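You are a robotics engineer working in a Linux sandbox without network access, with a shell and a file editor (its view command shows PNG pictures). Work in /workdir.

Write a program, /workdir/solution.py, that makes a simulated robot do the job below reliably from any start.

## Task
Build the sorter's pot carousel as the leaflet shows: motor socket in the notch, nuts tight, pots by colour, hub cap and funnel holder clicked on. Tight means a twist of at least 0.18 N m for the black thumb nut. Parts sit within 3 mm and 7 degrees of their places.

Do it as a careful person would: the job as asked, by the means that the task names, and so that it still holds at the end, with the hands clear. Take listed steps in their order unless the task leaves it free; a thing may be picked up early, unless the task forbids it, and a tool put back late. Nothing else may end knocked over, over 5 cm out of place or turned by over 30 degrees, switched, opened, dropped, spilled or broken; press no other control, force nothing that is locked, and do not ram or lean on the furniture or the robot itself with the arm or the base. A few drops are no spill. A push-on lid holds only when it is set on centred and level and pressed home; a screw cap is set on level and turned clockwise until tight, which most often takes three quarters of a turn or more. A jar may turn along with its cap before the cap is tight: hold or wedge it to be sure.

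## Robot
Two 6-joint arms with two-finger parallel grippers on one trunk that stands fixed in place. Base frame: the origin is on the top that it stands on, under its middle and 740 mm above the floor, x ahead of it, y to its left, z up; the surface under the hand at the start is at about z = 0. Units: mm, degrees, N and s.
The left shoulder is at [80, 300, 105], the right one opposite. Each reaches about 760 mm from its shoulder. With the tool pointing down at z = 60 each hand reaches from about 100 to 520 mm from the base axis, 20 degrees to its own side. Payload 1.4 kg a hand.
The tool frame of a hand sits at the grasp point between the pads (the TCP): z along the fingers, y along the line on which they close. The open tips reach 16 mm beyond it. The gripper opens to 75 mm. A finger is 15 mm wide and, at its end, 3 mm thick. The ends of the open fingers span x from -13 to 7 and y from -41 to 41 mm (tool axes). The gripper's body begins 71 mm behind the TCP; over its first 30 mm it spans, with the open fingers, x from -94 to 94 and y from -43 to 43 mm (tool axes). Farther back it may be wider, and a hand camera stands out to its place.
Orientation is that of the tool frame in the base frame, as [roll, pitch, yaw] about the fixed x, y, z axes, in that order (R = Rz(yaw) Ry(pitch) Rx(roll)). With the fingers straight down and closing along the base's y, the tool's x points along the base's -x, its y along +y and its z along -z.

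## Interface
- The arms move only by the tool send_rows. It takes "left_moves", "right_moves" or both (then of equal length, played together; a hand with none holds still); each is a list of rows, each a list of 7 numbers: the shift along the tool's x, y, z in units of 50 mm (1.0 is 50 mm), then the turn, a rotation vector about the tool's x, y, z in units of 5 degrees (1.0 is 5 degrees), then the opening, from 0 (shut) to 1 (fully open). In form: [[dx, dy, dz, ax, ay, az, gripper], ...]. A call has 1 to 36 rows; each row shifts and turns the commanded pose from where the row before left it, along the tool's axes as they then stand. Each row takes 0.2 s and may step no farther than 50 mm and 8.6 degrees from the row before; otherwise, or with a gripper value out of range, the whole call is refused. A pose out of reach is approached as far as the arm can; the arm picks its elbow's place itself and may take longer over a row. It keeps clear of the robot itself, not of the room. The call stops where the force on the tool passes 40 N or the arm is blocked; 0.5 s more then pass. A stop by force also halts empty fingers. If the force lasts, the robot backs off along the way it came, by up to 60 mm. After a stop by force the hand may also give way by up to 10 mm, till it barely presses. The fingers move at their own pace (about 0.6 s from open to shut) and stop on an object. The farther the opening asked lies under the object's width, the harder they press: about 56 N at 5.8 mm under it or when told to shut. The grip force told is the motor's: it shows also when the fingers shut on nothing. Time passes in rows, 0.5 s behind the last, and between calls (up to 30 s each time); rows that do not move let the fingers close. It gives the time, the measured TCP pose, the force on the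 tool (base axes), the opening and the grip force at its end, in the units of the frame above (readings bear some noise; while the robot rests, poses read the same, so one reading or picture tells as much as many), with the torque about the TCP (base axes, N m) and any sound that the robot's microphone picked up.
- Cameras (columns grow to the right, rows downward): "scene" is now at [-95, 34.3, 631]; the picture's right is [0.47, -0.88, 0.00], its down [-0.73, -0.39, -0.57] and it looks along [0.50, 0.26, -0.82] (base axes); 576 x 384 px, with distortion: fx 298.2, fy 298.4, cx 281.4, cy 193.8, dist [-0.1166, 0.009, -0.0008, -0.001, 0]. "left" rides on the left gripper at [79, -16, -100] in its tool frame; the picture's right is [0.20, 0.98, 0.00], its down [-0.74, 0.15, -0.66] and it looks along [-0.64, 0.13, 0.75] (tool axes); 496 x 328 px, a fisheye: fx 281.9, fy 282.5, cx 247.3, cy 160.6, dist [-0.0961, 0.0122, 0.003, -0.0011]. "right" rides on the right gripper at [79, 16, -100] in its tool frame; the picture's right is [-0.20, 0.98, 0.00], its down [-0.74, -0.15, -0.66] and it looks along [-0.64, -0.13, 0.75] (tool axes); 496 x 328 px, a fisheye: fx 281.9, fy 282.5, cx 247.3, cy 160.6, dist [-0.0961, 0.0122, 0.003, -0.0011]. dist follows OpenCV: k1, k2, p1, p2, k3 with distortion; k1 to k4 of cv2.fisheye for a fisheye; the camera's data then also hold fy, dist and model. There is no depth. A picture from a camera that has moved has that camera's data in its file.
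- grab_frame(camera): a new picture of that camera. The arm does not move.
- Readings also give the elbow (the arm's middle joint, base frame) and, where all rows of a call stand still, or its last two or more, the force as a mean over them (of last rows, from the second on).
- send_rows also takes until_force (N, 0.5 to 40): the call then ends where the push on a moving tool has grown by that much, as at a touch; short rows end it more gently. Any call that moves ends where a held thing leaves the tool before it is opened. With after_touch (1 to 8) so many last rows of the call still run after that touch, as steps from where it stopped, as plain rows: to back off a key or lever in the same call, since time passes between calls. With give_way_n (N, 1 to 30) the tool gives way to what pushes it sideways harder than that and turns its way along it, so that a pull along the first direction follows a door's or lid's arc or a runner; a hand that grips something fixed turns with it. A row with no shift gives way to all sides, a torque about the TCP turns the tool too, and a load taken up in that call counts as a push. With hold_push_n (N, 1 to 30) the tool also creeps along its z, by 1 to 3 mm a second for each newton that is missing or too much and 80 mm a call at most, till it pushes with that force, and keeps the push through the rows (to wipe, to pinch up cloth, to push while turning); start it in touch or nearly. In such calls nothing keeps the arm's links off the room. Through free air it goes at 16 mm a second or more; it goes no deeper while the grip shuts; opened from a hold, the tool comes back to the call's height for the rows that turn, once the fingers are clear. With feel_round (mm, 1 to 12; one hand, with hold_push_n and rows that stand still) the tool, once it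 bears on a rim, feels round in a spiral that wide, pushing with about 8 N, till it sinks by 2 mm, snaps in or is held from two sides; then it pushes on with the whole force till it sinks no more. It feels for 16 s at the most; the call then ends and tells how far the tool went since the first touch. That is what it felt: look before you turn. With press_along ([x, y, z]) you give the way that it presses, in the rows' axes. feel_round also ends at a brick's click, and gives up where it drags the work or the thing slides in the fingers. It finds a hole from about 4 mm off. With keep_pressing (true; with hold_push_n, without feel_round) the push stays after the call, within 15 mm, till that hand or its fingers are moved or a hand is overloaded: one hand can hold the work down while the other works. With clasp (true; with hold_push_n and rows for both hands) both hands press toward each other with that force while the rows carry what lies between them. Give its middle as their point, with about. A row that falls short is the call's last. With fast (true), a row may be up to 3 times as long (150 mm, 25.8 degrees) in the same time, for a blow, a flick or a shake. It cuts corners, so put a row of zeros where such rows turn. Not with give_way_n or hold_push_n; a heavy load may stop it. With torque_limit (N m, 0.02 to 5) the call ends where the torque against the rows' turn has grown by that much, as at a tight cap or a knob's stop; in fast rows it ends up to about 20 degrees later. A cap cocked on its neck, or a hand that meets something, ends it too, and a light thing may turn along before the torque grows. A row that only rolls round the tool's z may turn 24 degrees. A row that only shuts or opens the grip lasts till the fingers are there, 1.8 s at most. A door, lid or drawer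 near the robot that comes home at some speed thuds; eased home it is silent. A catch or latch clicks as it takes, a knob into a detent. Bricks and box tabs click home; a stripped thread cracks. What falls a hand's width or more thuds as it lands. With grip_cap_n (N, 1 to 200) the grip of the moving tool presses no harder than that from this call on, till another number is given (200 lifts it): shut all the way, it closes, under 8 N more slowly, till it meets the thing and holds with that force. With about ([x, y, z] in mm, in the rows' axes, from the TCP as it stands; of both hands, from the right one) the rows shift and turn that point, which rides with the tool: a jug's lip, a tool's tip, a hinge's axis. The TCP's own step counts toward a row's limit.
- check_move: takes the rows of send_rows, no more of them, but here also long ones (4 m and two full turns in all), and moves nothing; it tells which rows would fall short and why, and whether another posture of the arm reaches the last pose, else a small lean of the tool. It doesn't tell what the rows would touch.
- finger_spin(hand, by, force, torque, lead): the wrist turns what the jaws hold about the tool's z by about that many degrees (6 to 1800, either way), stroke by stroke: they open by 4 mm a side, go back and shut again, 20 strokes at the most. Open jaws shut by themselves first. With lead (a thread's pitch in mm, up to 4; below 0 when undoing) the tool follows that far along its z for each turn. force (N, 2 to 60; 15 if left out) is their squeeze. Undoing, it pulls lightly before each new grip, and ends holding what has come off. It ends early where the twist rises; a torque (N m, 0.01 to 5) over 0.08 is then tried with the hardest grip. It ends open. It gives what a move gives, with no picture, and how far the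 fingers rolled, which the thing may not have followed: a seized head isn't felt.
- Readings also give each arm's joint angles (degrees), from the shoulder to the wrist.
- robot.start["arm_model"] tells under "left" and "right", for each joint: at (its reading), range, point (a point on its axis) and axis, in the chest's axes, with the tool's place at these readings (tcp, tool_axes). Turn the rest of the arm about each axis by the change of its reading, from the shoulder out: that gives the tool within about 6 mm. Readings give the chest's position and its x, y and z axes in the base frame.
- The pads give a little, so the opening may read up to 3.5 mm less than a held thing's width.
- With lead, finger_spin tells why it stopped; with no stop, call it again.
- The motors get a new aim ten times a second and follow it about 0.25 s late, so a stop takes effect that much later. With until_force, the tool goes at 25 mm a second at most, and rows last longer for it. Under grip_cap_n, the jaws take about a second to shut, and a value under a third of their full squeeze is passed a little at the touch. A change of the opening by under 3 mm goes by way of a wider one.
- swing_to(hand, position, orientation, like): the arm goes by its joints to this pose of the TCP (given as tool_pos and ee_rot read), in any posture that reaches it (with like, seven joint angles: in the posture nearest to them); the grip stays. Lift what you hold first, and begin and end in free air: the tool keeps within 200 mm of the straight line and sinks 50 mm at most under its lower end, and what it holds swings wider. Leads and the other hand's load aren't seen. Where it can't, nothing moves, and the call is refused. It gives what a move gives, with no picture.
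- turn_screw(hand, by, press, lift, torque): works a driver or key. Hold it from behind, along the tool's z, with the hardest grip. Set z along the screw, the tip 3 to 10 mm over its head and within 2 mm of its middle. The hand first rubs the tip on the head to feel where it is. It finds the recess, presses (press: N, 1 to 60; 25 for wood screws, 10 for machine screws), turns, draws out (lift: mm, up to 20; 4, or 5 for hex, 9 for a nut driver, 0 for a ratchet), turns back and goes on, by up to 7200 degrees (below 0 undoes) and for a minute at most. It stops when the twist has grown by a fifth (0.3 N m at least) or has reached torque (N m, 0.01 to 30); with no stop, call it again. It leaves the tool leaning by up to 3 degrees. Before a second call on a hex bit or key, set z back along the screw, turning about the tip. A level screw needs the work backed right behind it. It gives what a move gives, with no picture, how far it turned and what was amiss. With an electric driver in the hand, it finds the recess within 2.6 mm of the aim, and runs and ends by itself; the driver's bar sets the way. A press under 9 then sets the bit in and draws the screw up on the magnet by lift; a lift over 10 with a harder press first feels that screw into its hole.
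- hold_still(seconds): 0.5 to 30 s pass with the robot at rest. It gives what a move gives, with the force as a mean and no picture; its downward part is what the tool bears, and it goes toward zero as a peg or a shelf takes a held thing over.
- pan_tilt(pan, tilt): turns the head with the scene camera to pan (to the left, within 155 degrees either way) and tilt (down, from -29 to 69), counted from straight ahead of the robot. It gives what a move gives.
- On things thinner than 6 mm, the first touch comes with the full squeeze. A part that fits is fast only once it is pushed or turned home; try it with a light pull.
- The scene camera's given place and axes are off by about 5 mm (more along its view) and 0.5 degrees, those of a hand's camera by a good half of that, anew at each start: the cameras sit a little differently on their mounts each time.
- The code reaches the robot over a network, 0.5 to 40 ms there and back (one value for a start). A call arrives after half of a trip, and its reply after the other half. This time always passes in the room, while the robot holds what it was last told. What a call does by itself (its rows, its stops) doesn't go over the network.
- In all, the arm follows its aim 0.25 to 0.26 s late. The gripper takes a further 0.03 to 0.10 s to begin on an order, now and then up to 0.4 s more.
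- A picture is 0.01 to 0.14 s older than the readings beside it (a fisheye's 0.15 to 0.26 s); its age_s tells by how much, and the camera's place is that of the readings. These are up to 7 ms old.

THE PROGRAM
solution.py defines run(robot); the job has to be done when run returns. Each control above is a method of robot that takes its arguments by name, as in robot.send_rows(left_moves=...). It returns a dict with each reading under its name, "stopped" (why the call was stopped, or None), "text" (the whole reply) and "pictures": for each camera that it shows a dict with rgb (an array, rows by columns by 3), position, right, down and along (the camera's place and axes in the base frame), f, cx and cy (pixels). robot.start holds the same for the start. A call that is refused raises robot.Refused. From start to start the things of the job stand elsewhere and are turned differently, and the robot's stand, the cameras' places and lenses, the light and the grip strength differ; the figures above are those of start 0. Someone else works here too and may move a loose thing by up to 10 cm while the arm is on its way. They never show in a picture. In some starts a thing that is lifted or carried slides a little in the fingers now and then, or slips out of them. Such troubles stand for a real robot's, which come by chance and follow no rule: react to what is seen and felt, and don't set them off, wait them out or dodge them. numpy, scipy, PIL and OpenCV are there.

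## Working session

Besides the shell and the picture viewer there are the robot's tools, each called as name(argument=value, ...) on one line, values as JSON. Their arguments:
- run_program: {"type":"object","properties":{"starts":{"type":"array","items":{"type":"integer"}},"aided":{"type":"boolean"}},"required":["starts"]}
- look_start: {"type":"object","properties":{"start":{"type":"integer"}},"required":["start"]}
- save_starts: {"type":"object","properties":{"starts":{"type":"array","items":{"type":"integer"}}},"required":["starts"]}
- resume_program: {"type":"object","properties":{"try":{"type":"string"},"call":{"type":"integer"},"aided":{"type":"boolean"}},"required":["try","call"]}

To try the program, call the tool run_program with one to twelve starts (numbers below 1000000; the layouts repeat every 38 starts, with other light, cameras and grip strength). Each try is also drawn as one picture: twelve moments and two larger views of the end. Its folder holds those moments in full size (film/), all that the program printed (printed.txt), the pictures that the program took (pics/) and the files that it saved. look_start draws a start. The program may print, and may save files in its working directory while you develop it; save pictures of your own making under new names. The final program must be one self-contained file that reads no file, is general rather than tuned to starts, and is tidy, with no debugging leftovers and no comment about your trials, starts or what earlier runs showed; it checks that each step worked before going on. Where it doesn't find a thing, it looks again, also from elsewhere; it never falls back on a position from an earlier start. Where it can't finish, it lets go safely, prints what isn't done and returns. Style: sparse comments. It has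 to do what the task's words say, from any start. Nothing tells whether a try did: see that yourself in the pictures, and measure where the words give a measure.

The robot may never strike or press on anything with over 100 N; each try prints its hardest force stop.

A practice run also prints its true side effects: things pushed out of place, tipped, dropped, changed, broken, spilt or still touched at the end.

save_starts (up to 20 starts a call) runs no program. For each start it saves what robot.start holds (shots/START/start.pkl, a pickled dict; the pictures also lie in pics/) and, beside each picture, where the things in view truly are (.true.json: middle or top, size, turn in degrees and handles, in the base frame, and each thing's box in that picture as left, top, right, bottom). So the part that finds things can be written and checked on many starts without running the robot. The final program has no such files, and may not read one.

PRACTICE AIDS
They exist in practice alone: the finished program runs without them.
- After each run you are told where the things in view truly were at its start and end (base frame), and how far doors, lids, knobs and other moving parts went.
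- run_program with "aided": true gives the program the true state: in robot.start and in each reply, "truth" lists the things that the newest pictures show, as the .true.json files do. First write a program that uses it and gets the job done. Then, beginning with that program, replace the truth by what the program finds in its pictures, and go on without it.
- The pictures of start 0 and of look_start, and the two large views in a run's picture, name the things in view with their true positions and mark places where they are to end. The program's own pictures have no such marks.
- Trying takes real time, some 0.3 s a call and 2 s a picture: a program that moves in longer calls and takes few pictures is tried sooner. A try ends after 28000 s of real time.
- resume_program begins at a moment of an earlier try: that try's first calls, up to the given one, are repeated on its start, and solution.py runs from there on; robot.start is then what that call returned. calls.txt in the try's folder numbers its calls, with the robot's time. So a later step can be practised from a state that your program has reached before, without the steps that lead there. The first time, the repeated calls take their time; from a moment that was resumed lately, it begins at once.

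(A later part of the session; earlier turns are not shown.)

```bash
cd /workdir; cat prog/50_plan.py prog/60_arm.py
```

```text
# ---------------------------------------------------------------- clearance and paths

def finger_balls():
    rows = np.array([(-72, 3, -85, 3, 27), (-38, 7, -54.5, 2.7, 18), (-11, 7, -30, 1, 7), (4, 7, -16, 0, 4.3), (16, 7, -7, 0, 3)])
    balls = []
    for z in (14.5, 10, 4, -3, -11, -20, -30, -42, -55, -67):
        front, back, inner, outer = (np.interp(z, rows[:, 0], rows[:, k]) for k in range(1, 5))
        r = (outer - inner) / 2
        balls += [(x, inner + r, z, r) for x in np.linspace(back + r, front - r, 3 if z > 12 else 4 if z > 0 else 5)]
    return np.array(balls + [(-80, 13, -62, 11)])


def solid_balls(solids):
    balls = []
    for *centre, hx, hy, hz, corner in solids:
        r = min(hx, hy, hz, 8)
        axes = [np.linspace(r - h, h - r, 1 + int(np.ceil(2 * (h - r) / 13))) for h in (hx, hy, hz)]
        P = np.stack(np.meshgrid(*axes), -1).reshape(-1, 3)
        if corner:
            P[:, :2] *= np.minimum(1, (hx - r) / (norm(P[:, :2], axis=1, keepdims=True) + 1e-9))
        balls.append(np.c_[P + centre, np.full(len(P), r)])
    return np.vstack(balls)


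FINGER_BALLS = finger_balls()
LINK_BALLS = {4: [(0, 0, 0, 46), (-35, 0, 0, 42), (30, 0, 0, 38)], 3: [(0, 0, 0, 48)],
              2: [(0, 0, 0, 52), (-45, 0, 45, 48), (-60, 0, 110, 38), (-60, 0, 175, 38)],
              1: [(0, 0, z, 42) for z in (70, 130, 195)]}
FIXED = [drum(42, 0, 800, -20, 0), drum(58, 0, 45, -20, 0), box(700, 800, -2000, 2000, 0, 900)]
FIXED += [s for y in (-300, 300) for s in (drum(47, 0, 150, 60, y), box(22, 98, y - 102, y + 102, 0, 8))]
UPPER_ARM = [0, 0, 132, 32, 40, 150, 20]
TYPICAL = np.array([0, 20, 95, 55, 90, 0.0])
PARKED = np.array([-40, -25, 85, 80, 90, 0.0])


def hand_balls(hand, opening):
    s, finger = SIDE[hand], FINGER_BALLS + (0, opening / 2, 0, 0)
    body = [(x, y, -83, 14) for x in (-80, -56, -32, -9) for y in (-31, 0, 31)]
    body += [(-44, 0, -122, 40), (-80, 0, -105, 20), (80, -16 * s, -108, 20), (45, -12 * s, -118, 9), (15, -8 * s, -122, 9)]
    return np.vstack([finger, finger * (1, -1, 1, 1), body])


def arm_balls(frames):
    balls = [(apply(frames[k], np.array(b, float)[:, :3]), np.array(b)[:, 3]) for k, b in LINK_BALLS.items()]
    return np.concatenate([b[0] for b in balls], -2), np.concatenate([b[1] for b in balls])


def box_distance(Q, solids):
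    """Signed distance of points, given from the solids' middles in their axes."""
    corner = solids[..., 6]
    x, y, z = (np.abs(Q[..., k]) - solids[..., 3 + k] for k in range(3))
    x, y = x + corner, y + corner
    flat = np.sqrt(np.maximum(x, 0) ** 2 + np.maximum(y, 0) ** 2) + np.minimum(np.maximum(x, y), 0) - corner
    return np.sqrt(np.maximum(flat, 0) ** 2 + np.maximum(z, 0) ** 2) + np.minimum(np.maximum(flat, z), 0)


class Room:
    """What one arm has to keep clear of, as things stand now or once the other arm is parked."""

    def __init__(self, world, hand, without=(), parked=False):
        self.world, self.hand, self.root = world, hand, world.root(hand)
        self.offset = world.true_joints(hand, TYPICAL) - TYPICAL
        things = [(np.eye(4), np.array(FIXED, float))]
        things += [(world.pose(p), p.kind.solids) for p in world.known() if p not in without and p.parent != hand]
        self.solids = np.vstack([s for _, s in things]).astype(np.float32)
        self.back = np.array([inv(T @ shift(*s[:3])) for T, solids in things for s in solids], np.float32)
        other = OTHER[hand]
        frames = world.root(other) @ np.array(chain(other, PARKED if parked and other in world.hands else world.true_joints(other)))
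        P, r = arm_balls(frames)
        grip = np.array([(-10, 0, -10, 45), (-35, 0, -70, 75), (70, 0, -108, 38)], float)
        self.other = np.vstack([np.c_[P, r], np.c_[apply(frames[6], grip[:, :3]), grip[:, 3]]])

    def joints(self, T):
        return ik(self.hand, inv(self.root) @ T) - self.offset

    def tool(self, q):
        return self.root @ fk(self.hand, q + self.offset)

    def distance(self, P, among=slice(None), within=60):
        """Distance of points P[group, point] to the nearest solid, where that lies within so many mm."""
        P, back, solids = P.astype(np.float32), self.back[among], self.solids[among]
        middle = P.mean(1)
        near = box_distance(np.einsum('mij,nj->nmi', back[:, :3, :3], middle) + back[:, :3, 3], solids)
        i, m = np.nonzero(near < norm(P - middle[:, None], axis=2).max(1)[:, None] + within)
        out = np.full(P.shape[:2], 200, np.float32)
        if len(i):
            d = box_distance(apply(back[m], P[i]), solids[m, None])
            starts = np.flatnonzero(np.diff(i, prepend=-1))
            out[i[starts]] = np.minimum.reduceat(d, starts)
        return out

    def clearance(self, q, opening, load=None, floor=0.0):
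        """The least gaps, at these joint angles, of the finger tips and of all else; load is balls in the tool's axes."""
        frames = [self.root @ T for T in chain(self.hand, np.atleast_2d(q) + self.offset)]
        balls = hand_balls(self.hand, opening)
        tips = balls[:, 2] > 0
        if load is not None:
            balls, tips = np.vstack([balls, load]), np.r_[tips, np.ones(len(load), bool)]
        P = apply(frames[6], balls[:, :3])
        own = box_distance(apply(inv(frames[1]), P) - UPPER_ARM[:3], np.array(UPPER_ARM)) - 8
        gap = np.minimum(np.minimum(self.distance(P), P[..., 2] - floor), own) - balls[:, 3]
        A, r = arm_balls(frames)
        arm = np.minimum(self.distance(A, slice(len(FIXED), None), 80), A[..., 2]) - r
        arm[:, :-3] = np.minimum(arm[:, :-3], self.distance(A[:, :-3], slice(len(FIXED)), 80) - r[:-3])
        A, r = np.concatenate([A, P[:, ::3]], 1), np.r_[r, balls[::3, 3] + 10]
        other = (norm(A[:, :, None] - self.other[:, :3], axis=3) - self.other[:, 3]).min(2) - r - 15
        return gap[:, tips].min(1), np.min([gap[:, ~tips].min(1), arm.min(1), other.min(1)], 0)

    def path(self, start, goal, opening, load, margin):
        """Joint waypoints that keep a margin, which shrinks near the two ends to what these have."""
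        ends = np.array([start, goal])
        tips, gaps = self.tool(ends)[:, :3, 3], np.min(self.clearance(ends, opening, load), 0) - 1.5
        rng = np.random.default_rng(0)

        def free(a, b):
            q = a + (b - a) * np.linspace(0, 1, 2 + int(np.abs((b - a) * (1, 1, 1, 0.6, 0.5, 0.4)).max() / 1.5))[:, None]
            if outreach(q).min() < min(70, outreach(ends).min() - 3) or q[:, 2].min() < min(36, ends[:, 2].min()) - 1:
                return False
            for part in (q[2::5], q):
                if len(part):
                    away = norm(self.tool(part)[:, None, :3, 3] - tips, axis=2)
                    need = np.minimum((gaps + margin / 100 * np.maximum(away - 330 / margin, 0)).min(1), margin)
                    floor = np.clip(0.4 * away.min(1, keepdims=True) - 20, 0, 2 * margin)
                    if np.any(np.min(self.clearance(part, opening, load, floor), 0) < need):
                        return False
            return True

        def lifted(q):
            if rng.random() < 0.5:
                back = shift(0, 0, rng.uniform(20, 110)) @ self.tool(q) @ shift(0, 0, -rng.uniform(0, 50))
                if slack(self.joints(back)) > 2:
                    return self.joints(back)
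            step = rng.uniform((-8, -35, -30, -25, -12, -20), (8, 3, 15, 25, 12, 20)) * rng.uniform(0.2, 1.5)
            return np.clip(q + step, LOW + 3, HIGH - 3)

        if gaps[1] < -4:
            return None
        if free(start, goal):
            return [goal]
        trees = [[[start]], [[goal]]]
        for k in range(500):
            mine, theirs = trees[k % 2], trees[1 - k % 2]
            branch = mine[rng.integers(len(mine)) if k > 40 and k % 5 else 0]
            q = lifted(branch[-1])
            if k > 60 and k % 3 == 0:
                q = q + (theirs[0][0] - q) * rng.uniform(0, 1, 6) * (1, 0, 0, 0, 1, 1)
            if free(branch[-1], q):
                mine.append(branch + [q])
                for twig in sorted(theirs, key=lambda t: norm(t[-1] - q))[:3]:
                    if free(q, twig[-1]):
                        way = (mine[-1] + twig[::-1])[::-1 if k % 2 else 1]
                        for i in range(len(way) - 2, 0, -1):
                            if free(way[i - 1], way[i + 1]):
                                del way[i]
                        return way[1:]
        return None


def strain(q, least=2.5):
    """A cost for postures near a joint's limit, a stretched elbow or a wrist over the shoulder."""
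    ease = np.minimum(q - LOW, HIGH - q)
    cost = (np.maximum(9 - ease, 0) ** 2).sum(-1) / 20 + np.maximum(48 - q[..., 2], 0) ** 2 / 90
    cost = cost + (np.maximum(np.abs(q[..., 4] - 90) - 20, 0) / 25) ** 2 + (q[..., 5] / 200) ** 2 + (q[..., 0] / 200) ** 2
    cost = cost + (np.maximum(100 - outreach(q), 0) / 30) ** 2
    return np.where((slack(q) > least) & (np.abs(q[..., 4] - 90) < 72) & (outreach(q) > 50) & (q[..., 2] > 28 + least), cost, np.inf)


def squeeze(tips, rest):
    """A cost for narrow gaps at the finger tips and elsewhere."""
    cost = np.maximum(4 - tips, 0) ** 2 / 12 + np.maximum(14 - rest, 0) ** 2 / 40
    return np.where((tips > 0.2) & (rest > 1.5), cost, np.inf)


# ---------------------------------------------------------------- grasps and their sequence

SEATS = {'motor': shift(0, 0, 21), 'plate': shift(0, 0, 61), 'first nut': shift(50, 0, 67), 'second nut': shift(-50, 0, 67),
         'turntable': shift(0, 0, 87), 'cap': shift(0, 0, 109),
         **{f'{c} pot': rz(a) @ shift(59, 0, 91) for c, a in COLOURS.items()},
         'holder': shift(112, 0, 171), 'funnel': shift(59, 0, 145.4)}
GATES = {'motor': [13.4], 'plate': [57, 26, 12.4], 'nut': [6.5], 'turntable': [20], 'cap': [9], 'pot': [8.7],
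         'holder': [15.3], 'funnel': [32]}
SPREAD, LIFT = 16, 22


class Grasps:
    """All grasps of a part; those that its symmetry makes alike share a family."""

    def __init__(self, part, grips=None):
        grips, period = grips or part.kind.grips, 360 // (part.kind.turns or 24)
        rows = [(grip, azimuth, lean) for grip in grips for azimuth in grip.azimuths for lean in grip.leans]
        self.grip, self.lean = [row[0] for row in rows], np.array([row[2] for row in rows], float)
        self.pose = np.array([grip.pose(azimuth, lean) for grip, azimuth, lean in rows])
        self.cost = np.minimum(np.abs(self.lean) / 24, 2) ** 2 + np.array([grip.cost for grip in self.grip])
        keys = [(grips.index(grip), azimuth % period, lean) for grip, azimuth, lean in rows]
        self.family = np.unique(keys, axis=0, return_inverse=True)[1].ravel()
        self.opening = np.array([min(grip.width + SPREAD, 75) for grip in self.grip])

    def costs(self, room, T, rise, check=True):
        """The cost of each grasp with the part at T, and at rise mm over it."""
        tool = T[..., None, :, :] @ self.pose
        q = [room.joints(P) for P in (tool, shift(0, 0, rise) @ tool, tool @ shift(0, 0, -22))]
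        cost = strain(q[0]) + 0.3 * strain(q[1]) + 0.1 * strain(q[2]) + self.cost
        cost = np.where(tool[..., 2, 2] < -0.2, cost, np.inf)
        for k in range(3 if check else 0):
            for opening in np.unique(self.opening):
                ok = np.isfinite(cost) & (self.opening == opening)
                if ok.any():
                    cost[ok] += squeeze(*room.clearance(q[k][ok], opening)) * (1 if k == 0 else 0.3)
        return cost

    def hidden(self, room, T):
        """Whether something stands between the camera and the part at T, as the hand closes in on it."""
        eyes = (T @ self.pose @ shift(0, 0, -10) @ camera_mount(room.hand))[:, None, :3, 3]
        points = apply(T, np.array([grip.point for grip in self.grip]))[:, None]
        return room.distance(points + (eyes - points) * np.linspace(0.2, 0.9, 14)[:, None], within=5).min(1) < 3

    def best(self, cost):
        """The least cost in each family."""
        order = np.argsort(self.family, kind='stable')
        return np.minimum.reduceat(cost[..., order], np.flatnonzero(np.diff(self.family[order], prepend=-1)), -1)


def staging(world, room, part):
    """Poses to put a part down in on its way, the poses that it then rests in, and what each costs."""
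    kind, ys = part.kind, [world.pose(p)[1, 3] for p in world.known() if 'tray' in p.name or p.name == 'base']
    walls = (room.solids[:, 5] != 2) | (room.solids[:, 3] < 100)
    grid = np.mgrid[110:471:10, min(ys) - 120:max(ys) + 120:10].reshape(2, -1).T
    gap = room.distance(np.c_[grid, np.full(len(grid), 8.0)][:, None], walls, 150)[:, 0]
    spots, poses = [], []
    for k in np.argsort(np.abs(grid[:, 1]) / 15 - np.minimum(gap, kind.shape.radius + 25)):
        if gap[k] > kind.shape.points[:, 1].max() + 8 and len(spots) < 22 and all(norm(grid[k] - s) > 50 for s in spots):
            spots.append(grid[k])
    for p in spots:
        for yaw in range(0, 360 // (kind.turns or 24), 15):
            T = resting(kind.shape, shift(*p, 0) @ rz(yaw) @ shift(*-kind.shape.middle), floor_at(world, p)[0])
            poses.append((T, T, 3.0 if part.name == 'funnel' else 0.0))
        if part.name == 'funnel' and tilt(world.pose(part)) > 30:
            for yaw in range(0, 360, 20):
                lying, tipped = (resting(kind.shape, shift(*p, 0) @ rz(yaw) @ ry(a) @ shift(0, 0, -23), floor_at(world, p)[0])
                                 for a in (73.3, 100))
                poses += [(lying, lying, 1.0), (tipped, lying, 4.0)]
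    if not poses:
        raise Trouble(f'there is no room to put the {part.name} down')
    put, get, extra = (np.array(column) for column in zip(*poses))
    balls = solid_balls(kind.solids)
    gap = (room.distance(apply(put, balls[:, :3]), walls) - balls[:, 3]).min(1)
    return put, get, np.where(gap > 5, extra + np.maximum(20 - gap, 0) / 8, np.inf)


def next_leg(world, part, goal, barred, toll):
    """The hand, the grasp and the pose to bring the part to next: the goal, or a stop that is worth the toll."""
    grasps, now, rise = Grasps(part), world.pose(part), GATES[sort_of(part)][0] + 6
    rooms = [Room(world, hand, [part], parked=True) for hand in world.hands]
    pick = np.array([grasps.costs(room, now, LIFT) + 4 * grasps.hidden(room, now) for room in rooms])
    for hand, tool in barred:
        alike = norm((now @ grasps.pose - tool)[:, :3, :3], axis=(1, 2)) < 0.4
        pick[world.hands.index(hand), alike] += 3
    first = grasps.best(pick)
    last = grasps.best(np.array([grasps.costs(room, goal, rise) for room in rooms]))
    total, stop = first + last, None
    if total.min() > toll:
        put, get, extra = staging(world, rooms[0], part)
        down, up = (np.stack([grasps.best(grasps.costs(room, T, 20, False)) for room in rooms], 1) for T in (put, get))
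        checked = set()
        while True:
            one = (up + last).min((1, 2)) + extra + toll
            onward = (down + one[:, None, None]).min(0)
            two = (up + onward).min((1, 2)) + extra + toll
            ways = first + down + np.minimum(one, two)[:, None, None]
            k = int(np.argmin(ways.min((1, 2))))
            if ways[k].min() >= total.min():
                break
            todo = {k}
            if two[k] < one[k]:
                family = np.unravel_index(np.argmin(up[k] + onward), onward.shape)
                todo.add(int(np.argmin(down[:, family[0], family[1]] + one)))
            if todo <= checked:
                total, stop = ways[k], put[k]
                break
            for k in todo - checked:
                down[k], up[k] = ([grasps.best(grasps.costs(room, T[k], 20)) for room in rooms] for T in (put, get))
            checked |= todo
    if not np.isfinite(total.min()):
        raise Trouble(f'no grasp brings the {part.name} to its place')
    h, family = np.unravel_index(np.argmin(total), total.shape)
    k = int(np.argmin(np.where(grasps.family == family, pick[h], np.inf)))
    return world.hands[h], grasps.grip[k], grasps.pose[k], stop


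# ---------------------------------------------------------------- moving a soft arm

STIFFNESS = np.radians([80, 80, 80, 10, 10, 10])
FRICTION = np.array([0.3, 0.5, 0.6, 0.5, 0.35, 0.5])
ROCKING = (2.0, 2.0, -1.7, -1.7, 1.3, 1.3, -1.0, -1.0, 0.7, 0)


def take_readings(world, reply):
    for hand in SIDE:
        q = np.delete(reply[f'{hand}_joint angles'], 2)
        p = fk(hand, q)[:3, 3]
        J = jacobian(hand, q, p)[:3]
        finer = J.T @ np.linalg.solve(J @ J.T + 2 * np.eye(3), reply[f'{hand}_tool_pos'] - p)
        world.read(hand, q + finer, reply[f'{hand}_opening'])


class Arm:
    """Keeps track of the commanded joint angles (aim), and of how far they have to lead the read ones (sag)."""

    def __init__(self, robot, world, hand):
        self.robot, self.world, self.hand = robot, world, hand
        self.aim, self.bias, self.opening, self.adrift = self.q, np.zeros(6), 75.0, True
        self.reply = robot.start

    @property
    def q(self):
        return self.world.q[self.hand]

    def sag(self, q):
        part = self.world.held(self.hand)
        return self.bias - (gravity(self.hand, q, part.kind.mass if part else 0) - gravity(self.hand, q, 0)) / STIFFNESS

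    def note(self, reply):
        self.reply = reply
        for sound in re.findall('snap|click|pop', ' '.join(re.findall('heard.*', reply['text']))):
            self.world.sound = 'pop' if sound == 'pop' else 'snap'
        take_readings(self.world, reply)

    def send(self, aims, rest=0, openings=(), **options):
        """One row to each aim, or more where the step is long. Tells whether all rows ran."""
        rows, last, most = [], self.aim, 2.5 if options.get('fast') else 1
        for k, aim in enumerate(np.clip([*aims, *[aims[-1] if len(aims) else last] * rest], LOW + 0.3, HIGH - 0.3)):
            self.opening = openings[k] if k < len(openings) else self.opening
            step = untwist(inv(fk(self.hand, last)) @ fk(self.hand, aim))
            poses = fk(self.hand, np.linspace(last, aim, 2 + int(max(norm(step[:3]) / 46, norm(step[3:]) / 8) / most)))
            rows += [[*(untwist(D) / (50, 50, 50, 5, 5, 5)).tolist(), self.opening / 75] for D in inv(poses[:-1]) @ poses[1:]]
            last = aim
        for k in range(0, len(rows), 36):
            self.note(self.robot.send_rows(**{f'{self.hand}_moves': rows[k:k + 36]}, **options))
            through = not self.reply['stopped'] and 'short' not in self.reply['text']
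            if not through:
                last, self.adrift = self.q + self.sag(self.q), True
                break
        self.aim, part = last, self.world.held(self.hand)
        if part and self.world.opening[self.hand] < 12:
            self.world.attach(part, None)
            raise Lost(part)
        return through

    def glide(self, waypoints, pace=1.0):
        """Aims that take the joints through the waypoints, with a lead for sag and friction."""
        aims, last = [], self.q
        for q in waypoints:
            poses = fk(self.hand, np.linspace(last, q, 9))
            steps = np.array([untwist(D) for D in inv(poses[:-1]) @ poses[1:]])
            n = 1 + int(8 * max(norm(steps[:, :3], axis=1).max() / 30, norm(steps[:, 3:], axis=1).max() / 5.3) / pace)
            t, lead = np.linspace(0, 1, n + 1)[1:, None], 0.8 * FRICTION * np.clip((q - last) / 0.4, -1, 1)
            aims += [p + self.sag(p) + lead for p in last + (q - last) * (t - 0.07 * np.sin(2 * np.pi * t))]
            last = q
        return aims

    def miss(self, q):
        """The TCP's shift from where it is at these readings."""
        return fk(self.hand, self.q)[:3, 3] - fk(self.hand, q)[:3, 3]

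    def settle(self, way, pace=1.0, tolerance=1.5, tries=3):
        """Goes along the waypoints, then rocks the joints ever less so that friction leaves them at the last one."""
        aims, q = self.glide(way, pace), way[-1]
        for _ in range(tries):
            aims += [q + self.sag(q) + k * FRICTION * (1, 1, -1, 1, -1, 1) for k in ROCKING]
            if not self.send(aims, rest=1):
                return False
            aims, self.bias = [], self.bias + np.clip(q - self.q, -1, 1) * np.where(np.abs(q - self.q) > 0.3, 0.8, 0.4)
            if norm(self.miss(q) * (1, 1, 0.5)) < tolerance:
                break
        return True

    def pushing(self, q, point, force, torque=(0, 0, 0)):
        """The aim that makes a point of the tool bear on something with this force and torque at the readings q."""
        J = jacobian(self.hand, q, point)
        return q + self.sag(q) + (np.degrees(J[:3]).T @ force / 1000 + J[3:].T @ torque) / STIFFNESS

    def grip(self, opening):
        self.opening = opening
        return self.send([], rest=2)

    def swing(self, aim):
        """Sets the aim outright, which makes it known again."""
        T = fk(self.hand, aim)
        try:
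            self.note(self.robot.swing_to(hand=self.hand, position=T[:3, 3].tolist(), like=np.insert(aim, 2, 0).tolist(),
                                          orientation=Rotation.from_matrix(T[:3, :3]).as_euler('xyz', degrees=True).tolist()))
        except self.robot.Refused:
            return False
        self.adrift = bool(self.reply['stopped'])
        self.aim = self.q + self.sag(self.q) if self.adrift else aim
        return not self.adrift
```

```bash
cd /workdir; cat prog/70_body.py
```

```text
# ---------------------------------------------------------------- looking about and getting about

SLID, MOVED = np.array([4, 1, 4, 3, 8, 3.0]), np.array([6, 6, 0.5, 0.3, 0.3, 8])
INWARD = np.array([48, 0, 70, 75, 90, 0.0])
LARGE = ['plate', 'white tray', 'grey tray', 'basket', 'leaflet']
SMALL = ['plate', 'turntable', 'base', 'holder', 'funnel', *(f'{colour} pot' for colour in COLOURS), 'cap', 'motor',
         'first nut', 'second nut']


class Body:
    def __init__(self, robot):
        self.robot, self.world = robot, World()
        take_readings(self.world, robot.start)
        self.arms = {hand: Arm(robot, self.world, hand) for hand in SIDE}
        self.finger_views, self.view, self.mistaken = dict.fromkeys(SIDE, 0), None, []

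    def picture(self, camera):
        return self.world.view(camera, self.robot.grab_frame(camera=camera)['pictures'][camera])

    def panorama(self, pans=(48, 12, -25)):
        views = []
        for pan in pans:
            take_readings(self.world, self.robot.pan_tilt(pan=pan, tilt=52))
            views.append(self.picture('scene'))
        return views

    def middle(self, part):
        return apply(self.world.pose(part), part.kind.shape.middle)

    def look(self, hand, *wanted):
        """Takes a picture and corrects the estimate by all that is near. Gives the scores of those parts."""
        world, held = self.world, self.world.held(hand)
        self.view = view = self.picture(hand)
        if held:
            world.loosen(held, 0.03 * SLID)
        elif self.finger_views[hand] < 4:
            self.finger_views[hand] += world.see_fingers(view)
        eye, base = world.pose(world.camera(view))[:3, 3], world.parts['base']
        away = {p: norm(self.middle(p) - eye) for p in world.known() if not p.kind.rough and p.parent != OTHER[hand]}
        near = sorted((p for p in away if away[p] < 330 or p in wanted), key=lambda p: away[p] / p.kind.shape.radius)
        strays = {p: (SLID, p) if p is held else (MOVED, p if p.parent is None else base) for p in wanted}
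        return {p: world.see(view, p, *strays.get(p, ())) for p in near}

    def sight(self, hand, part):
        """Looks at a part that stands free. Tells whether it is where it was; if it has moved, it is found anew."""
        world, score = self.world, self.look(hand, part)[part]
        if score > 0.72 and (part.sure or part.name not in ('motor', 'funnel')):
            return True
        before, middle = world.pose(part), self.middle(part)
        if not find(world, [self.view], part, middle):
            if score or self.covered(hand, part):
                return True
            raise Lost(part)
        step = inv(before) @ world.pose(part)
        turn = abs(wrap(heading(step), 360 / part.kind.turns)) if part.kind.turns else 0
        same = norm(self.middle(part) - middle) < 12 and max(turn, tilt(step)) < 12
        part.sure &= bool(same)
        return same

    def covered(self, hand, part):
        """Whether something stands between the hand's camera and a part."""
        line = np.linspace(self.middle(part), self.world.pose(self.world.cameras[hand])[:3, 3], 30)[4:]
        return Room(self.world, hand, [part]).distance(line[None]).min() < 3

    def load(self, hand):
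        part = self.world.held(hand)
        if part:
            balls = solid_balls(part.kind.solids)
            return np.c_[apply(self.world.between(hand, part)[0], balls[:, :3]), balls[:, 3]]

    def spread(self, hand):
        return max(self.arms[hand].opening, self.world.opening[hand])

    def travel(self, hand, q, settle=False):
        arm = self.arms[hand]
        if arm.adrift:
            arm.swing(arm.aim)
        room = Room(self.world, hand)
        near = norm(room.tool(q)[:3, 3] - room.tool(arm.q)[:3, 3]) < 70
        ways = (room.path(arm.q, q, self.spread(hand), self.load(hand), margin) for margin in (22, 14, 8)[int(near):])
        way = next(filter(None, ways), None)
        if way is None:
            raise Trouble(f'the {hand} arm has no clear way')
        if not (arm.settle(way, tries=1) if settle else arm.send(arm.glide(way), rest=2)):
            raise Trouble(f'the {hand} arm was stopped')

    def park(self, *hands):
        for hand in hands:
            if hand in self.world.hands and np.abs(self.arms[hand].q - PARKED).max() > 5:
                self.travel(hand, PARKED)

    def over(self, hand, tool, rise, back=0):
        """Readings about so far over a tool pose, and so far back from it, as far as the joints allow."""
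        room = Room(self.world, hand)
        poses = np.array([shift(0, 0, k * rise * up) @ tool @ shift(0, 0, -k * (back + rise * (1 - up)))
                          for k in np.linspace(1, 0, 6) for up in (0.5, 1, 0)])
        q = np.clip(room.joints(poses), LOW + 4, HIGH - 4)
        q = q[(q[:, 2] > 26) & (outreach(q) > 45)]
        if not len(q):
            raise Trouble('a pose is out of reach')
        gap = np.min(room.clearance(q, self.spread(hand), self.load(hand)), 0)
        return q[np.argmax(np.minimum(gap, 18) - 0.2 * np.arange(len(q)))]

    def reach(self, hand, tool, tolerance=1.0):
        """Goes straight to a tool pose nearby."""
        arm, now = self.arms[hand], self.world.pose(hand)
        step = untwist(inv(now) @ tool)
        way = [self.world.joints(hand, now @ twist(step * k)) for k in ([1] if norm(step[:3]) < 25 else [0.5, 1])]
        if not arm.settle(way, 0.4, tolerance):
            raise Trouble(f'the {hand} arm was stopped')

    def behold(self, point, appeal=lambda eye: 0.0, far=90):
        """Brings the camera of an empty hand to where it sees a point well; appeal rates its places. Gives the hand."""
        azimuth, lean, back = (a.ravel() for a in np.meshgrid(range(0, 360, 20), (-15, 0, 15, 30, 45, 60), far + np.r_[0, 40, 90]))
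        tool, options = shift(*point) @ rz(azimuth) @ ry(180 - lean) @ shift(0.47 * back - 32, 0, -back), []
        for hand in self.world.hands:
            room = Room(self.world, hand, parked=True)
            q = room.joints(tool)
            cost = strain(q) + np.abs(lean) / 40 + back / 50 - appeal((tool @ camera_mount(hand))[:, :3, 3])
            ok = np.flatnonzero(np.isfinite(cost) & (tool[:, 2, 3] > 70))
            if len(ok) and not self.world.held(hand):
                options += [(cost[k], hand, q[k]) for k in ok[np.min(room.clearance(q[ok], 75), 0) > 22]]
        if not options:
            raise Trouble('no hand can look there')
        _, hand, q = min(options, key=lambda option: option[0])
        self.park(OTHER[hand])
        self.arms[hand].opening = 75.0
        self.travel(hand, q)
        return hand

    def survey(self):
        """Finds the things with the scene camera, from postures that leave different places hidden."""
        world, views = self.world, self.panorama()
        survey(world, views, ['basket', 'leaflet', 'base'])
        self.park(*SIDE)
        views += self.panorama((-25, 12, 48))
        if world.parts['base'].T is not None and 'left' in world.hands:
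            self.travel('left', INWARD)
            views += self.panorama((48,))
            self.park('left')
        for part in world.known():
            part.T = None
        survey(world, views, LARGE + SMALL)

    def outlooks(self, near):
        """Ever more views in which a missing part may show."""
        self.park(*SIDE)
        yield self.panorama()
        for hand in self.world.hands:
            self.travel(hand, INWARD)
            yield self.panorama((12 + 28 * SIDE[hand],))
            self.park(hand)
        spots = np.mgrid[90:541:150, -450:601:150, 0:1].reshape(3, -1).T
        for spot in [near, *spots[np.argsort(norm(spots - near, axis=1))]]:
            try:
                hand = self.behold(spot, far=190)
            except Trouble:
                continue
            self.look(hand)
            yield [self.view]

    def locate(self, part):
        """Looks for a part near where it was, then everywhere."""
        world = self.world
        near = np.array([260, 300, 0.0]) if part.T is None else self.middle(part) * (1, 1, 0)
        wrong = [(p, 30) for p, name in self.mistaken if name == part.name]
        if part.T is not None and len(world.family(part)) == 1:
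            self.mistaken.append((near, part.name))
        for views in self.outlooks(near):
            barred = wrong if views[0].camera == 'scene' else ()
            if find(world, views, part, near, barred) or find(world, views, part, None, barred):
                part.sure = False
                return
        part.T = None
        raise Trouble(f'the {part.name} is nowhere to be seen')

    def inspect(self, part):
        """Makes out from close by how a part lies, and on which side the motor has its socket."""
        world, votes, tried = self.world, np.zeros(4), np.zeros(4)
        for _ in range(7):
            middle, sides = self.middle(part), -(world.pose(part) @ rz(np.arange(4) * 90))[:, :3, 1]

            def shown(eye):
                return ramp(unit(eye - middle + (0, 0, 28)) @ sides.T, 0.2, 0.55) * (part.name == 'motor')

            hand = self.behold(middle - (0, 0, 15), lambda eye: 4 * shown(eye) @ ((votes > -2.5) * 0.5 ** tried))
            if not self.sight(hand, part):
                votes, tried = np.zeros(4), np.zeros(4)
            if part.name == 'motor':
                votes += label_votes(world, self.view, part)
                tried += shown(world.pose(world.cameras[hand])[:3, 3])
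                self.trace('votes', votes, tried)
                if np.diff(np.sort(votes))[-1] < 2.5:
                    continue
                world.attach(part, None, 90 * np.argmax(votes))
            part.sure = True
            return
        raise Trouble('the side of the motor with the socket does not show')
```

```bash
cd /workdir; cat prog/80_job.py
```

```text
# ---------------------------------------------------------------- picking, placing and the whole job

UP = np.array([0, 0, 1.0])
SEARCH = [(0, 0)] * 2 + [p[:2] for r, n in ((0.8, 4), (1.6, 6)) for p in ring(r, 0, n=n)]
STUD_SEARCH = [(0, 1.0), (0, -1.0), (1.8, 0), (-1.8, 0)] + [p[:2] for p in ring(2.7, 0, n=8)[[1, 5, 3, 7, 0, 4, 2, 6]]]
PUSHES = {'cap': Grip((0, 0, 16), 0, -2), 'holder': Grip((0, 0, 20), 13, -2, range(0, 360, 90))}
STEP = 7.5


class Job(Body):
    def __init__(self, robot):
        super().__init__(robot)
        self.done, self.barred, self.stops = [], [], 0

    def approach(self, part, hand, grasp, opening):
        """Brings the open fingers round a part, with a look at each stage. Tells whether it stayed in its place."""
        world = self.world
        self.park(OTHER[hand])
        self.arms[hand].opening = opening
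        for back, rise in ((0, 75), (22, 0)):
            self.travel(hand, self.over(hand, world.pose(part) @ grasp, rise, back), settle=not rise)
            if part.parent is not None:
                self.see_assembly(hand, part)
            elif not self.sight(hand, part):
                return False
        room = Room(world, hand, [part])
        q = room.joints(world.pose(part) @ grasp)
        if part.parent is None and (slack(q) < 0.5 or np.min(room.clearance(q, opening)) < -2):
            return False
        for limit in (1.5, 2.5, 4):
            self.reach(hand, world.pose(part) @ grasp)
            self.look(hand, part)
            miss = norm(untwist(world.between(part, hand)[0] @ inv(grasp))[:3])
            self.trace('round', miss)
            if miss < limit:
                return True
        raise Trouble(f'the fingers do not get round the {part.name}')

    def see_assembly(self, hand, *wanted):
        """Looks at some parts and at the base, which must be in its place if it is in sight."""
        world, base = self.world, self.world.parts['base']
        scores = self.look(hand, base, *wanted)
        built = [part for part in world.family(base) if part in scores]
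        if max(scores[part] for part in built) < 0.6 and any(world.in_sight(self.view, part) for part in built):
            raise Lost(base)
        return scores

    def pick(self, part, hand, grip, grasp):
        world, arm = self.world, self.arms[hand]
        if not self.approach(part, hand, grasp, min(grip.width + SPREAD, 75)):
            return False
        arm.grip(0)
        self.trace('gripped', world.opening[hand], grip.width)
        if abs(world.opening[hand] + 1 - grip.width) > 3.5:
            arm.grip(min(grip.width + SPREAD, 75))
            raise Trouble(f'the fingers missed the {part.name}')
        world.attach(part, hand)
        world.loosen(part, (0.7, 1.5, 0.5, 1.5, 1, 1.5))
        world.centre(part, hand, grip.point)
        self.lift(hand, LIFT)
        self.see_held(hand)
        return True

    def lift(self, hand, rise):
        arm, room, tool = self.arms[hand], Room(self.world, hand), self.world.pose(hand)
        way = room.joints(shift(0, 0, np.linspace(0, rise, 2 + int(rise / 15))) @ tool)
        way = np.clip(arm.q + way[1:] - way[0], LOW + 2, HIGH - 2)
        if not arm.send(arm.glide(way[np.isfinite(way).all(1)], 0.5), rest=2):
            raise Trouble(f'the {hand} arm was stopped')

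    def see_held(self, hand, scores=None):
        """Makes sure of how the held part sits, looking wider if it has slid."""
        part = self.world.held(hand)
        if not (scores or self.look(hand, part))[part]:
            self.trace('slid?')
            self.world.see(self.view, part, 2.5 * SLID)

    def seat(self, part):
        """The part that carries this one, and the place on it."""
        parts, name = self.world.parts, sort_of(part)
        host = parts[{'turntable': 'motor', 'cap': 'turntable', 'pot': 'turntable', 'funnel': 'holder'}.get(name, 'base')]
        seat = inv(SEATS.get(host.name, np.eye(4))) @ SEATS[part.name]
        if name == 'pot':
            seat = rz(-90 * np.round(heading(self.world.between(parts['base'], host)[0]) / 90)) @ seat
        return host, seat

    def ease(self, hand, goals, rise):
        """The cost of setting the held part down at each of these poses."""
        room, part = Room(self.world, hand), self.world.held(hand)
        tool = goals @ inv(self.world.between(hand, part)[0])
        q = [room.joints(T) for T in (tool, shift(0, 0, rise) @ tool, tool @ shift(0, 0, -22))]
        cost = strain(q[0], 1) + 0.3 * strain(q[1], -4) + 0.1 * strain(q[2], -6)
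        for k in range(3):
            ok = np.isfinite(cost)
            if ok.any():
                tips, rest = room.clearance(q[k][ok], min(self.world.opening[hand] + SPREAD, 75))
                cost[ok] += squeeze(np.maximum(tips, 0.3 + np.minimum(tips + 2.5, 0)), rest) * (0.3 if k else 1)
        return cost

    def best_turn(self, part, hand, goal, rise):
        """Of the yaws that look alike, the one that suits the arm best."""
        turns = np.arange(0, 360, 360 // (part.kind.turns or 72))
        cost = self.ease(hand, goal @ rz(turns), rise)
        if not np.isfinite(cost.min()):
            raise Trouble(f'the {part.name} cannot be set down as it is held')
        if sort_of(part) == 'nut':
            cost = cost + 0.2 * sum(np.minimum(np.roll(cost, k), 4) for k in range(1, 13))
        return rz(turns[np.argmin(cost)])

    def set_down(self, part, hand, goal=None):
        """Puts the held part on the table: at the goal, or else wherever that is easiest."""
        world, arm = self.world, self.arms[hand]
        if goal is None:
            poses, _, extra = staging(world, Room(world, hand), part)
            cost = extra + self.ease(hand, poses, LIFT) + norm(poses[:, :3, 3] - world.pose(part)[:3, 3], axis=1) / 300
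            goal = poses[np.argmin(cost)]
        goal = goal @ self.best_turn(part, hand, goal, LIFT)

        def tool(height):
            return shift(0, 0, height) @ goal @ inv(world.between(hand, part)[0])

        self.travel(hand, self.over(hand, tool(10), 30))
        self.see_held(hand)
        self.reach(hand, tool(6), 2.5)
        arm.send(arm.glide([world.joints(hand, tool(-3))], 0.15), rest=2)
        T = world.pose(part)
        T = shift(*T[:2, 3] - goal[:2, 3], 0) @ goal
        world.put(part, T, doubts(world, part, T) * (0.4, 0.4, 1, 1, 1, 0.4))
        self.back_off(hand)
        part.sure &= part.name != 'funnel'
        self.sight(hand, part)

    def back_off(self, hand):
        world, arm = self.world, self.arms[hand]
        arm.opening = min(world.opening[hand] + SPREAD, 75) if arm.opening == 0 else arm.opening
        arm.send([arm.q + arm.sag(arm.q)], rest=4)
        arm.send(arm.glide([self.over(hand, world.pose(hand), 0, 22)], 0.4), rest=2)

    def aligned(self, part, hand, host, seat, height, aside=(0, 0)):
        """The tool pose that has the held part over its seat."""
        return self.world.pose(host) @ seat @ shift(*aside, height) @ inv(self.world.between(hand, part)[0])

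    def misfit(self, part, hand, host, seat):
        """Looks how far the held part is from its seat."""
        self.see_held(hand, self.see_assembly(hand, part, host))
        return untwist(inv(seat) @ self.world.between(host, part)[0])

    def dip(self, hand, tool, depth):
        """Comes to rest just over a tool pose, then sinks softly by the shoulder alone, which keeps the aim."""
        arm, q = self.arms[hand], self.world.joints(hand, tool)
        nod = np.eye(6)[1] / jacobian(hand, q, fk(hand, q)[:3, 3])[2, 1]
        if not arm.settle([q + 5 * nod], 0.4, 0.5):
            raise Trouble(f'the {hand} arm was stopped')
        arm.send([arm.aim - k * nod + np.eye(6)[1] * FRICTION for k in np.linspace(3, 5 + depth, 4)], rest=2)

    def insert(self, part, hand, host, seat):
        """Lowers the held part through each place where it may catch, looking and trying aside until it passes."""
        job, gates = (part, hand, host, seat), GATES[sort_of(part)]
        for rise in (40, 8):
            self.travel(hand, self.over(hand, self.aligned(*job, gates[0] + 6), rise), settle=rise < 10)
            self.misfit(*job)
        if sort_of(part) == 'nut':
            return self.feel_stud(*job)
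        depth = {'holder': 12, 'pot': 6}.get(sort_of(part), 8)
        for gate in gates:
            for aside in SEARCH:
                self.dip(hand, self.aligned(*job, gate, aside), depth)
                error = self.misfit(*job)
                self.trace('gate', gate, aside, error)
                if error[2] < gate - min(0.42 * depth, 3.3):
                    break
            else:
                raise Trouble(f'the {part.name} does not go in')
        if sort_of(part) != 'pot':
            arm, centred = self.arms[hand], norm(self.world.between(part, hand)[0][:2, 3]) < 25
            arm.send(arm.glide([self.world.joints(hand, self.aligned(*job, 0))], 0.2), rest=1)
            self.press(hand, self.aligned(*job, 0), self.world.pose(host) @ seat, 28 if part.name in PUSHES and centred else 5)

    def feel_stud(self, *job):
        """Sets the held nut on its stud with different aims, until the stud draws it to the same spot twice."""
        landings, gate = [], GATES['nut'][0]
        for aside in np.array(STUD_SEARCH):
            self.dip(job[1], self.aligned(*job, gate, aside), 4)
            error = self.misfit(*job)[:3]
            self.trace('gate', gate, aside, error)
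            if norm(error[:2]) < 3.5 and abs(error[2] - gate + 1) < 2:
                if any(norm(error - spot) < 0.7 and norm(aside - aim) > 1.6 for aim, spot in landings):
                    return
                landings.append((aside, error))
        raise Trouble(f'the {job[0].name} does not go on its stud')

    def press(self, hand, tool, T, most):
        """Bears down at the origin of T, ever harder up to a force or until something clicks."""
        arm, q = self.arms[hand], self.world.joints(hand, tool)
        point = (fk(hand, q) @ inv(tool) @ T)[:3, 3]
        for force in np.linspace(0, most, 1 + int(np.ceil(most / 6)))[1:]:
            if self.world.sound == 'snap' and most > 6 or not arm.send(np.linspace(arm.aim, arm.pushing(q, point, -force * UP), 4)[1:], rest=2):
                break
            self.trace('press', force, arm.miss(q), self.world.sound)
        arm.send(np.linspace(arm.aim, arm.pushing(q, point, -UP), 4)[1:], rest=1)

    def push_home(self, part):
        """Clicks a part on that sits in its place, with the finger tips."""
        world, push = self.world, PUSHES[part.name]
        grasps = Grasps(part, [push])
        cost = np.array([grasps.costs(Room(world, hand, [part], parked=True), world.pose(part), 5) for hand in world.hands])
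        if not np.isfinite(cost.min()):
            raise Trouble(f'no hand can press the {part.name} home')
        h, k = np.unravel_index(np.argmin(cost), cost.shape)
        hand, tool = world.hands[h], shift(0, 0, 6 * abs(np.sin(np.radians(grasps.lean[k])))) @ grasps.pose[k]
        self.approach(part, hand, tool, push.width + 3.0)
        world.sound, seat = None, self.seat(part)[1]
        seat = seat @ rz(heading(inv(seat) @ world.between(part.parent, part)[0]))
        self.press(hand, world.pose(part.parent) @ seat @ shift(0, 0, -1) @ tool, world.pose(part) @ shift(*push.point), 28)
        if self.release(part, hand, part.parent, seat) > 0.8 and world.sound != 'snap':
            raise Trouble(f'the {part.name} does not click')

    def release(self, part, hand, host, seat):
        """Lets go and checks, in doubt also from elsewhere, that the part sits in its place. Gives its height over it."""
        world = self.world
        proud = GATES[part.name][0] - 7 if part.name in PUSHES and world.sound != 'snap' else 0
        world.attach(part, host)
        world.loosen(part, (1, 1, 1.5 + proud / 2, 1.5, 1.5, 1.5))
        world.tie(host, part, seat, (2, 2, 2 + proud, 3, 3, 3))
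        self.back_off(hand)
        for again in (False, True):
            seen = self.see_assembly(self.behold(self.middle(part), far=70) if again else hand, part)[part]
            error = untwist(inv(seat) @ world.between(host, part)[0])
            self.trace('released', seen, error)
            turn = abs(error[5]) if part.kind.turns else 0
            if seen and norm(error[:2]) < 3 and error[2] < 4.5 + proud and max(norm(error[3:5]), turn) < 6.5:
                world.tie(host, part, seat, (0.6, 0.6, 0.2 + 2 * proud, 0.2, 0.2, 1.2))
                return error[2]
            world.loosen(part, (2, 2, 2, 4, 4, 4))
        world.attach(part, None)
        raise Trouble(f'the {part.name} does not sit in its place')

    def free_turns(self, nut, hand, tool):
        """Which of these tool poses round a nut, given from its seat, are clear at both ends of its thread."""
        room, free = Room(self.world, hand, [nut], parked=True), np.ones(len(tool), bool)
        for height in (0, 6):
            q = room.joints(self.world.pose(self.world.parts['base']) @ SEATS[nut.name] @ shift(0, 0, height) @ tool)
            free &= np.isfinite(strain(q)) & (slack(q) > 5) & (np.abs(q[:, 4] - 90) < 55)
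            for opening in (25, 37):
                if free.any():
                    tips, rest = room.clearance(q[free], opening)
                    free[free] = (tips > 1.5) & (rest > 5)
        return free

    def stroke(self, nut, hand):
        """The worth of the best clockwise stroke that a hand can make round a nut, and its tool poses from the seat."""
        best = (0.0, None)
        for lean in (0, 6, -6, 12, -12, 18, 24, 30, 36):
            tool = nut.kind.grips[0].pose(np.arange(360, 0, -STEP), lean)
            free = np.tile(self.free_turns(nut, hand, tool), 2)
            runs = [np.argmin(np.r_[free[k:k + 19], False]) for k in range(len(tool))]
            k = int(np.argmax(runs))
            worth = runs[k] * STEP / (1 + abs(lean) / 25)
            if runs[k] > 3 and worth > best[0]:
                best = worth, np.roll(tool, -k, 0)[:runs[k]]
        return best

    def sweep(self, hand, opening, poses, **options):
        """Sets the fingers, then goes through tool poses that lie a step apart."""
        arm, way = self.arms[hand], np.array([self.world.joints(hand, T) for T in poses])
        lead = 0.8 * FRICTION * np.clip(np.diff([arm.q, *way], axis=0) / 0.2, -1, 1)
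        first, arm.opening = [arm.aim] * (opening != arm.opening), opening
        return arm.send(first + [q + arm.sag(q) + d for q, d in zip(way, lead)], rest=1, **options)

    def start_nut(self, nut, hand):
        """Gives a nut that is held on its stud the first turn."""
        world, base = self.world, self.world.parts['base']
        now = inv(SEATS[nut.name]) @ world.between(base, nut)[0]
        tool = rz(heading(now) - STEP * np.arange(1, 13)) @ inv(world.between(hand, nut)[0])
        count = np.argmin(np.r_[self.free_turns(nut, hand, tool), False])
        if count:
            self.sweep(hand, 0, world.pose(base) @ SEATS[nut.name] @ shift(0, 0, now[2, 3] - 2) @ tool[:count])
        self.trace('started', count)

    def whirl(self, hand, poses, most):
        """Quick strokes through the poses and back, up to so many degrees. Gives the degrees, or 0 if it was stopped."""
        arm, span = self.arms[hand], (len(poses) - 1) * STEP
        way = np.array([self.world.joints(hand, T) for T in poses])
        way = np.array([np.interp(np.linspace(0, span, 1 + len(way) // 2), STEP * np.arange(len(way)), q) for q in way.T]).T
        aims, lead = way + [arm.sag(q) for q in way], 0.8 * FRICTION * np.clip(np.gradient(way, axis=0) / 0.4, -1, 1)
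        count = int(np.clip(most / span, 1, 17 // len(way)))
        rows, openings = [*aims + lead, *(aims - lead)[::-1]] * count, [37] + ([21.5] * len(way) + [37] * len(way)) * count
        return count * span * arm.send(rows, 1, openings[:len(rows)], fast=True, torque_limit=0.3)

    def tighten(self, nut):
        """Turns a nut down in strokes, quick ones first, until the twist stops the hand twice in a row."""
        world, base, seat = self.world, self.world.parts['base'], SEATS[nut.name]
        plans = {hand: self.stroke(nut, hand) for hand in world.hands}
        hand = max(plans, key=lambda h: plans[h][0] * (1.4 if h == self.view.camera else 1))
        arm, tool = self.arms[hand], plans[hand][1]
        if tool is None:
            raise Trouble(f'no hand can turn the {nut.name}')
        self.trace('stroke', hand, len(tool) * STEP, plans[hand][0])
        world.attach(nut, base, -heading(world.between(base, nut)[0]))
        self.approach(nut, hand, tool[0], 37)
        stops = 0
        for count in range(45):
            height = max((inv(seat) @ world.between(base, nut)[0])[2, 3], 0)
            poses = world.pose(base) @ seat @ shift(0, 0, height - 0.3) @ tool
            if count % 4 == 3 and not arm.adrift:
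                arm.swing(arm.aim)
            turned = self.whirl(hand, poses, (height - 0.5) * 360) if height > 0.8 and not arm.adrift else None
            if not turned:
                if arm.adrift:
                    self.sweep(hand, 37, poses[:self.nearest(hand, poses) + 1][::-1])
                    arm.swing(arm.aim)
                through = self.sweep(hand, 0, poses[1:], torque_limit=0.25)
                stopped, gripped = not through and 'torque' in str(arm.reply['stopped']), world.opening[hand]
                at = self.nearest(hand, poses)
                turned, stops = at * STEP, (stops + 1) * (stopped and height < 1)
                self.trace('turn', at, height, world.opening[hand], arm.reply[hand + '_ft_torque'])
                self.sweep(hand, 37, poses[:at + 1][::-1] if stops < 2 else poses[at:at + 1])
                if abs(gripped - 24.5) > 3.5:
                    raise Trouble(f'the fingers missed the {nut.name}')
            world.put(nut, seat @ shift(0, 0, max(height - turned / 360, 0)), (0.1, 0.1, 0.3, 0.1, 0.1, 0.1), base)
            world.loosen(base, (1, 1, 0.02, 0.02, 0.02, 1))
            world.loosen(world.parts['plate'], (0.3, 0.3, 0.02, 0.02, 0.02, 0.3))
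            if stops == 2:
                self.back_off(hand)
                self.see_assembly(hand, nut)
                self.trace('tight', untwist(inv(seat) @ world.between(base, nut)[0]))
                return
            if turned > 60 or stops or count % 3 == 0:
                self.see_assembly(hand, nut)
                self.trace('whirled', turned, height, untwist(inv(seat) @ world.between(base, nut)[0])[2], untwist(world.pose(base))[[0, 1, 5]], untwist(inv(tool[0]) @ world.between(nut, hand)[0]))
        raise Trouble(f'the {nut.name} does not get tight')

    def nearest(self, hand, poses):
        return int(np.argmin(norm(poses[:, :3, :3] - self.world.pose(hand)[:3, :3], axis=(1, 2))))

    def advance(self, part):
        """Takes the next step toward having a part mounted. Tells whether it is done."""
        world, base = self.world, self.world.parts['base']
        for thing in (base, part):
            if thing.T is None:
                self.locate(thing)
        host, seat = self.seat(part)
        if part.parent is host:
            (self.tighten if sort_of(part) == 'nut' else self.push_home)(part)
            return True
        if part.parent not in SIDE:
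            if not part.sure and part.name in ('motor', 'funnel'):
                self.inspect(part)
            hand, grip, grasp, stop = next_leg(world, part, world.pose(host) @ seat, self.barred, 5 * 2 ** self.stops)
            self.trace('leg', part.name, hand, stop is not None)
            self.barred.append((hand, world.pose(part) @ grasp))
            if not self.pick(part, hand, grip, grasp):
                self.barred.pop()
                return False
            if stop is not None:
                self.set_down(part, hand, stop)
                self.barred, self.stops = [], self.stops + 1
                return False
        hand = part.parent
        seat = seat @ self.best_turn(part, hand, world.pose(host) @ seat, GATES[sort_of(part)][0] + 6)
        if part.name in PUSHES:
            world.sound = None
        self.insert(part, hand, host, seat)
        if sort_of(part) == 'nut':
            self.start_nut(part, hand)
            seat = seat @ shift(0, 0, 5.5)
        self.release(part, hand, host, seat)
        return sort_of(part) != 'nut' and (world.sound == 'snap' or part.name not in PUSHES)

    def recover(self, trouble):
        """Frees the hands after some trouble, and finds again what is lost."""
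        world = self.world
        for hand in world.hands:
            part = world.held(hand)
            if part:
                self.lift(hand, 30)
                if not isinstance(trouble, Lost):
                    self.set_down(part, hand)
            elif np.min(Room(world, hand).clearance(self.arms[hand].q, self.spread(hand))) < 8:
                self.back_off(hand)
        if isinstance(trouble, Lost):
            hand = self.view.camera
            self.lift(hand, 50)
            self.look(hand)
            trouble.part.sure = False
            if not find(world, [self.view], trouble.part, self.middle(trouble.part)):
                self.locate(trouble.part)

    def mount(self, part):
        """Works on a part until it is mounted, or gives up with the last trouble."""
        trouble, troubles = None, []
        self.barred, self.stops = [], 0
        for _ in range(18):
            try:
                if trouble:
                    self.recover(trouble)
                    if troubles.count(str(trouble)) == 2 and part.parent is None and part.T is not None:
                        self.inspect(part)
                    trouble = None
                if self.advance(part):
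                    return
            except (Trouble, self.robot.Refused, np.linalg.LinAlgError) as error:
                self.trace('TROUBLE', error)
                trouble = error
                troubles.append(str(error))
                if troubles.count(str(error)) > (1 if 'nowhere' in str(error) else 4):
                    break
        raise Trouble(f'the {part.name} could not be mounted ({troubles[-1] if troubles else "it takes too many steps"})')

    def build(self):
        for arm in self.arms.values():
            arm.swing(arm.q + (0, -6, -10, -3, 0, 0))
        self.survey()
        for name in SEATS:
            self.mark(name)
            self.mount(self.world.parts[name])
            if self.world.sound == 'pop':
                self.mount(self.world.parts['holder' if 'holder' in self.done else 'cap'])
            self.done.append(name)
        self.mark('end')

    def leave(self, hand):
        """Puts down what the hand still holds and takes it out of the way."""
        part = self.world.held(hand)
        try:
            if part:
                self.set_down(part, hand)
            self.park(hand)
        except (Trouble, self.robot.Refused) as error:
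            print(f'The {hand} hand is not parked: {error}.')


def run(robot):
    job = Job(robot)
    try:
        job.build()
    except (Trouble, robot.Refused) as error:
        print(f'Stopped: {error}.')
    for hand in job.world.hands:
        job.leave(hand)
    missing = [name for name in SEATS if name not in job.done]
    print(f'Not done: {", ".join(missing)}.' if missing else 'The carousel is built.')
```

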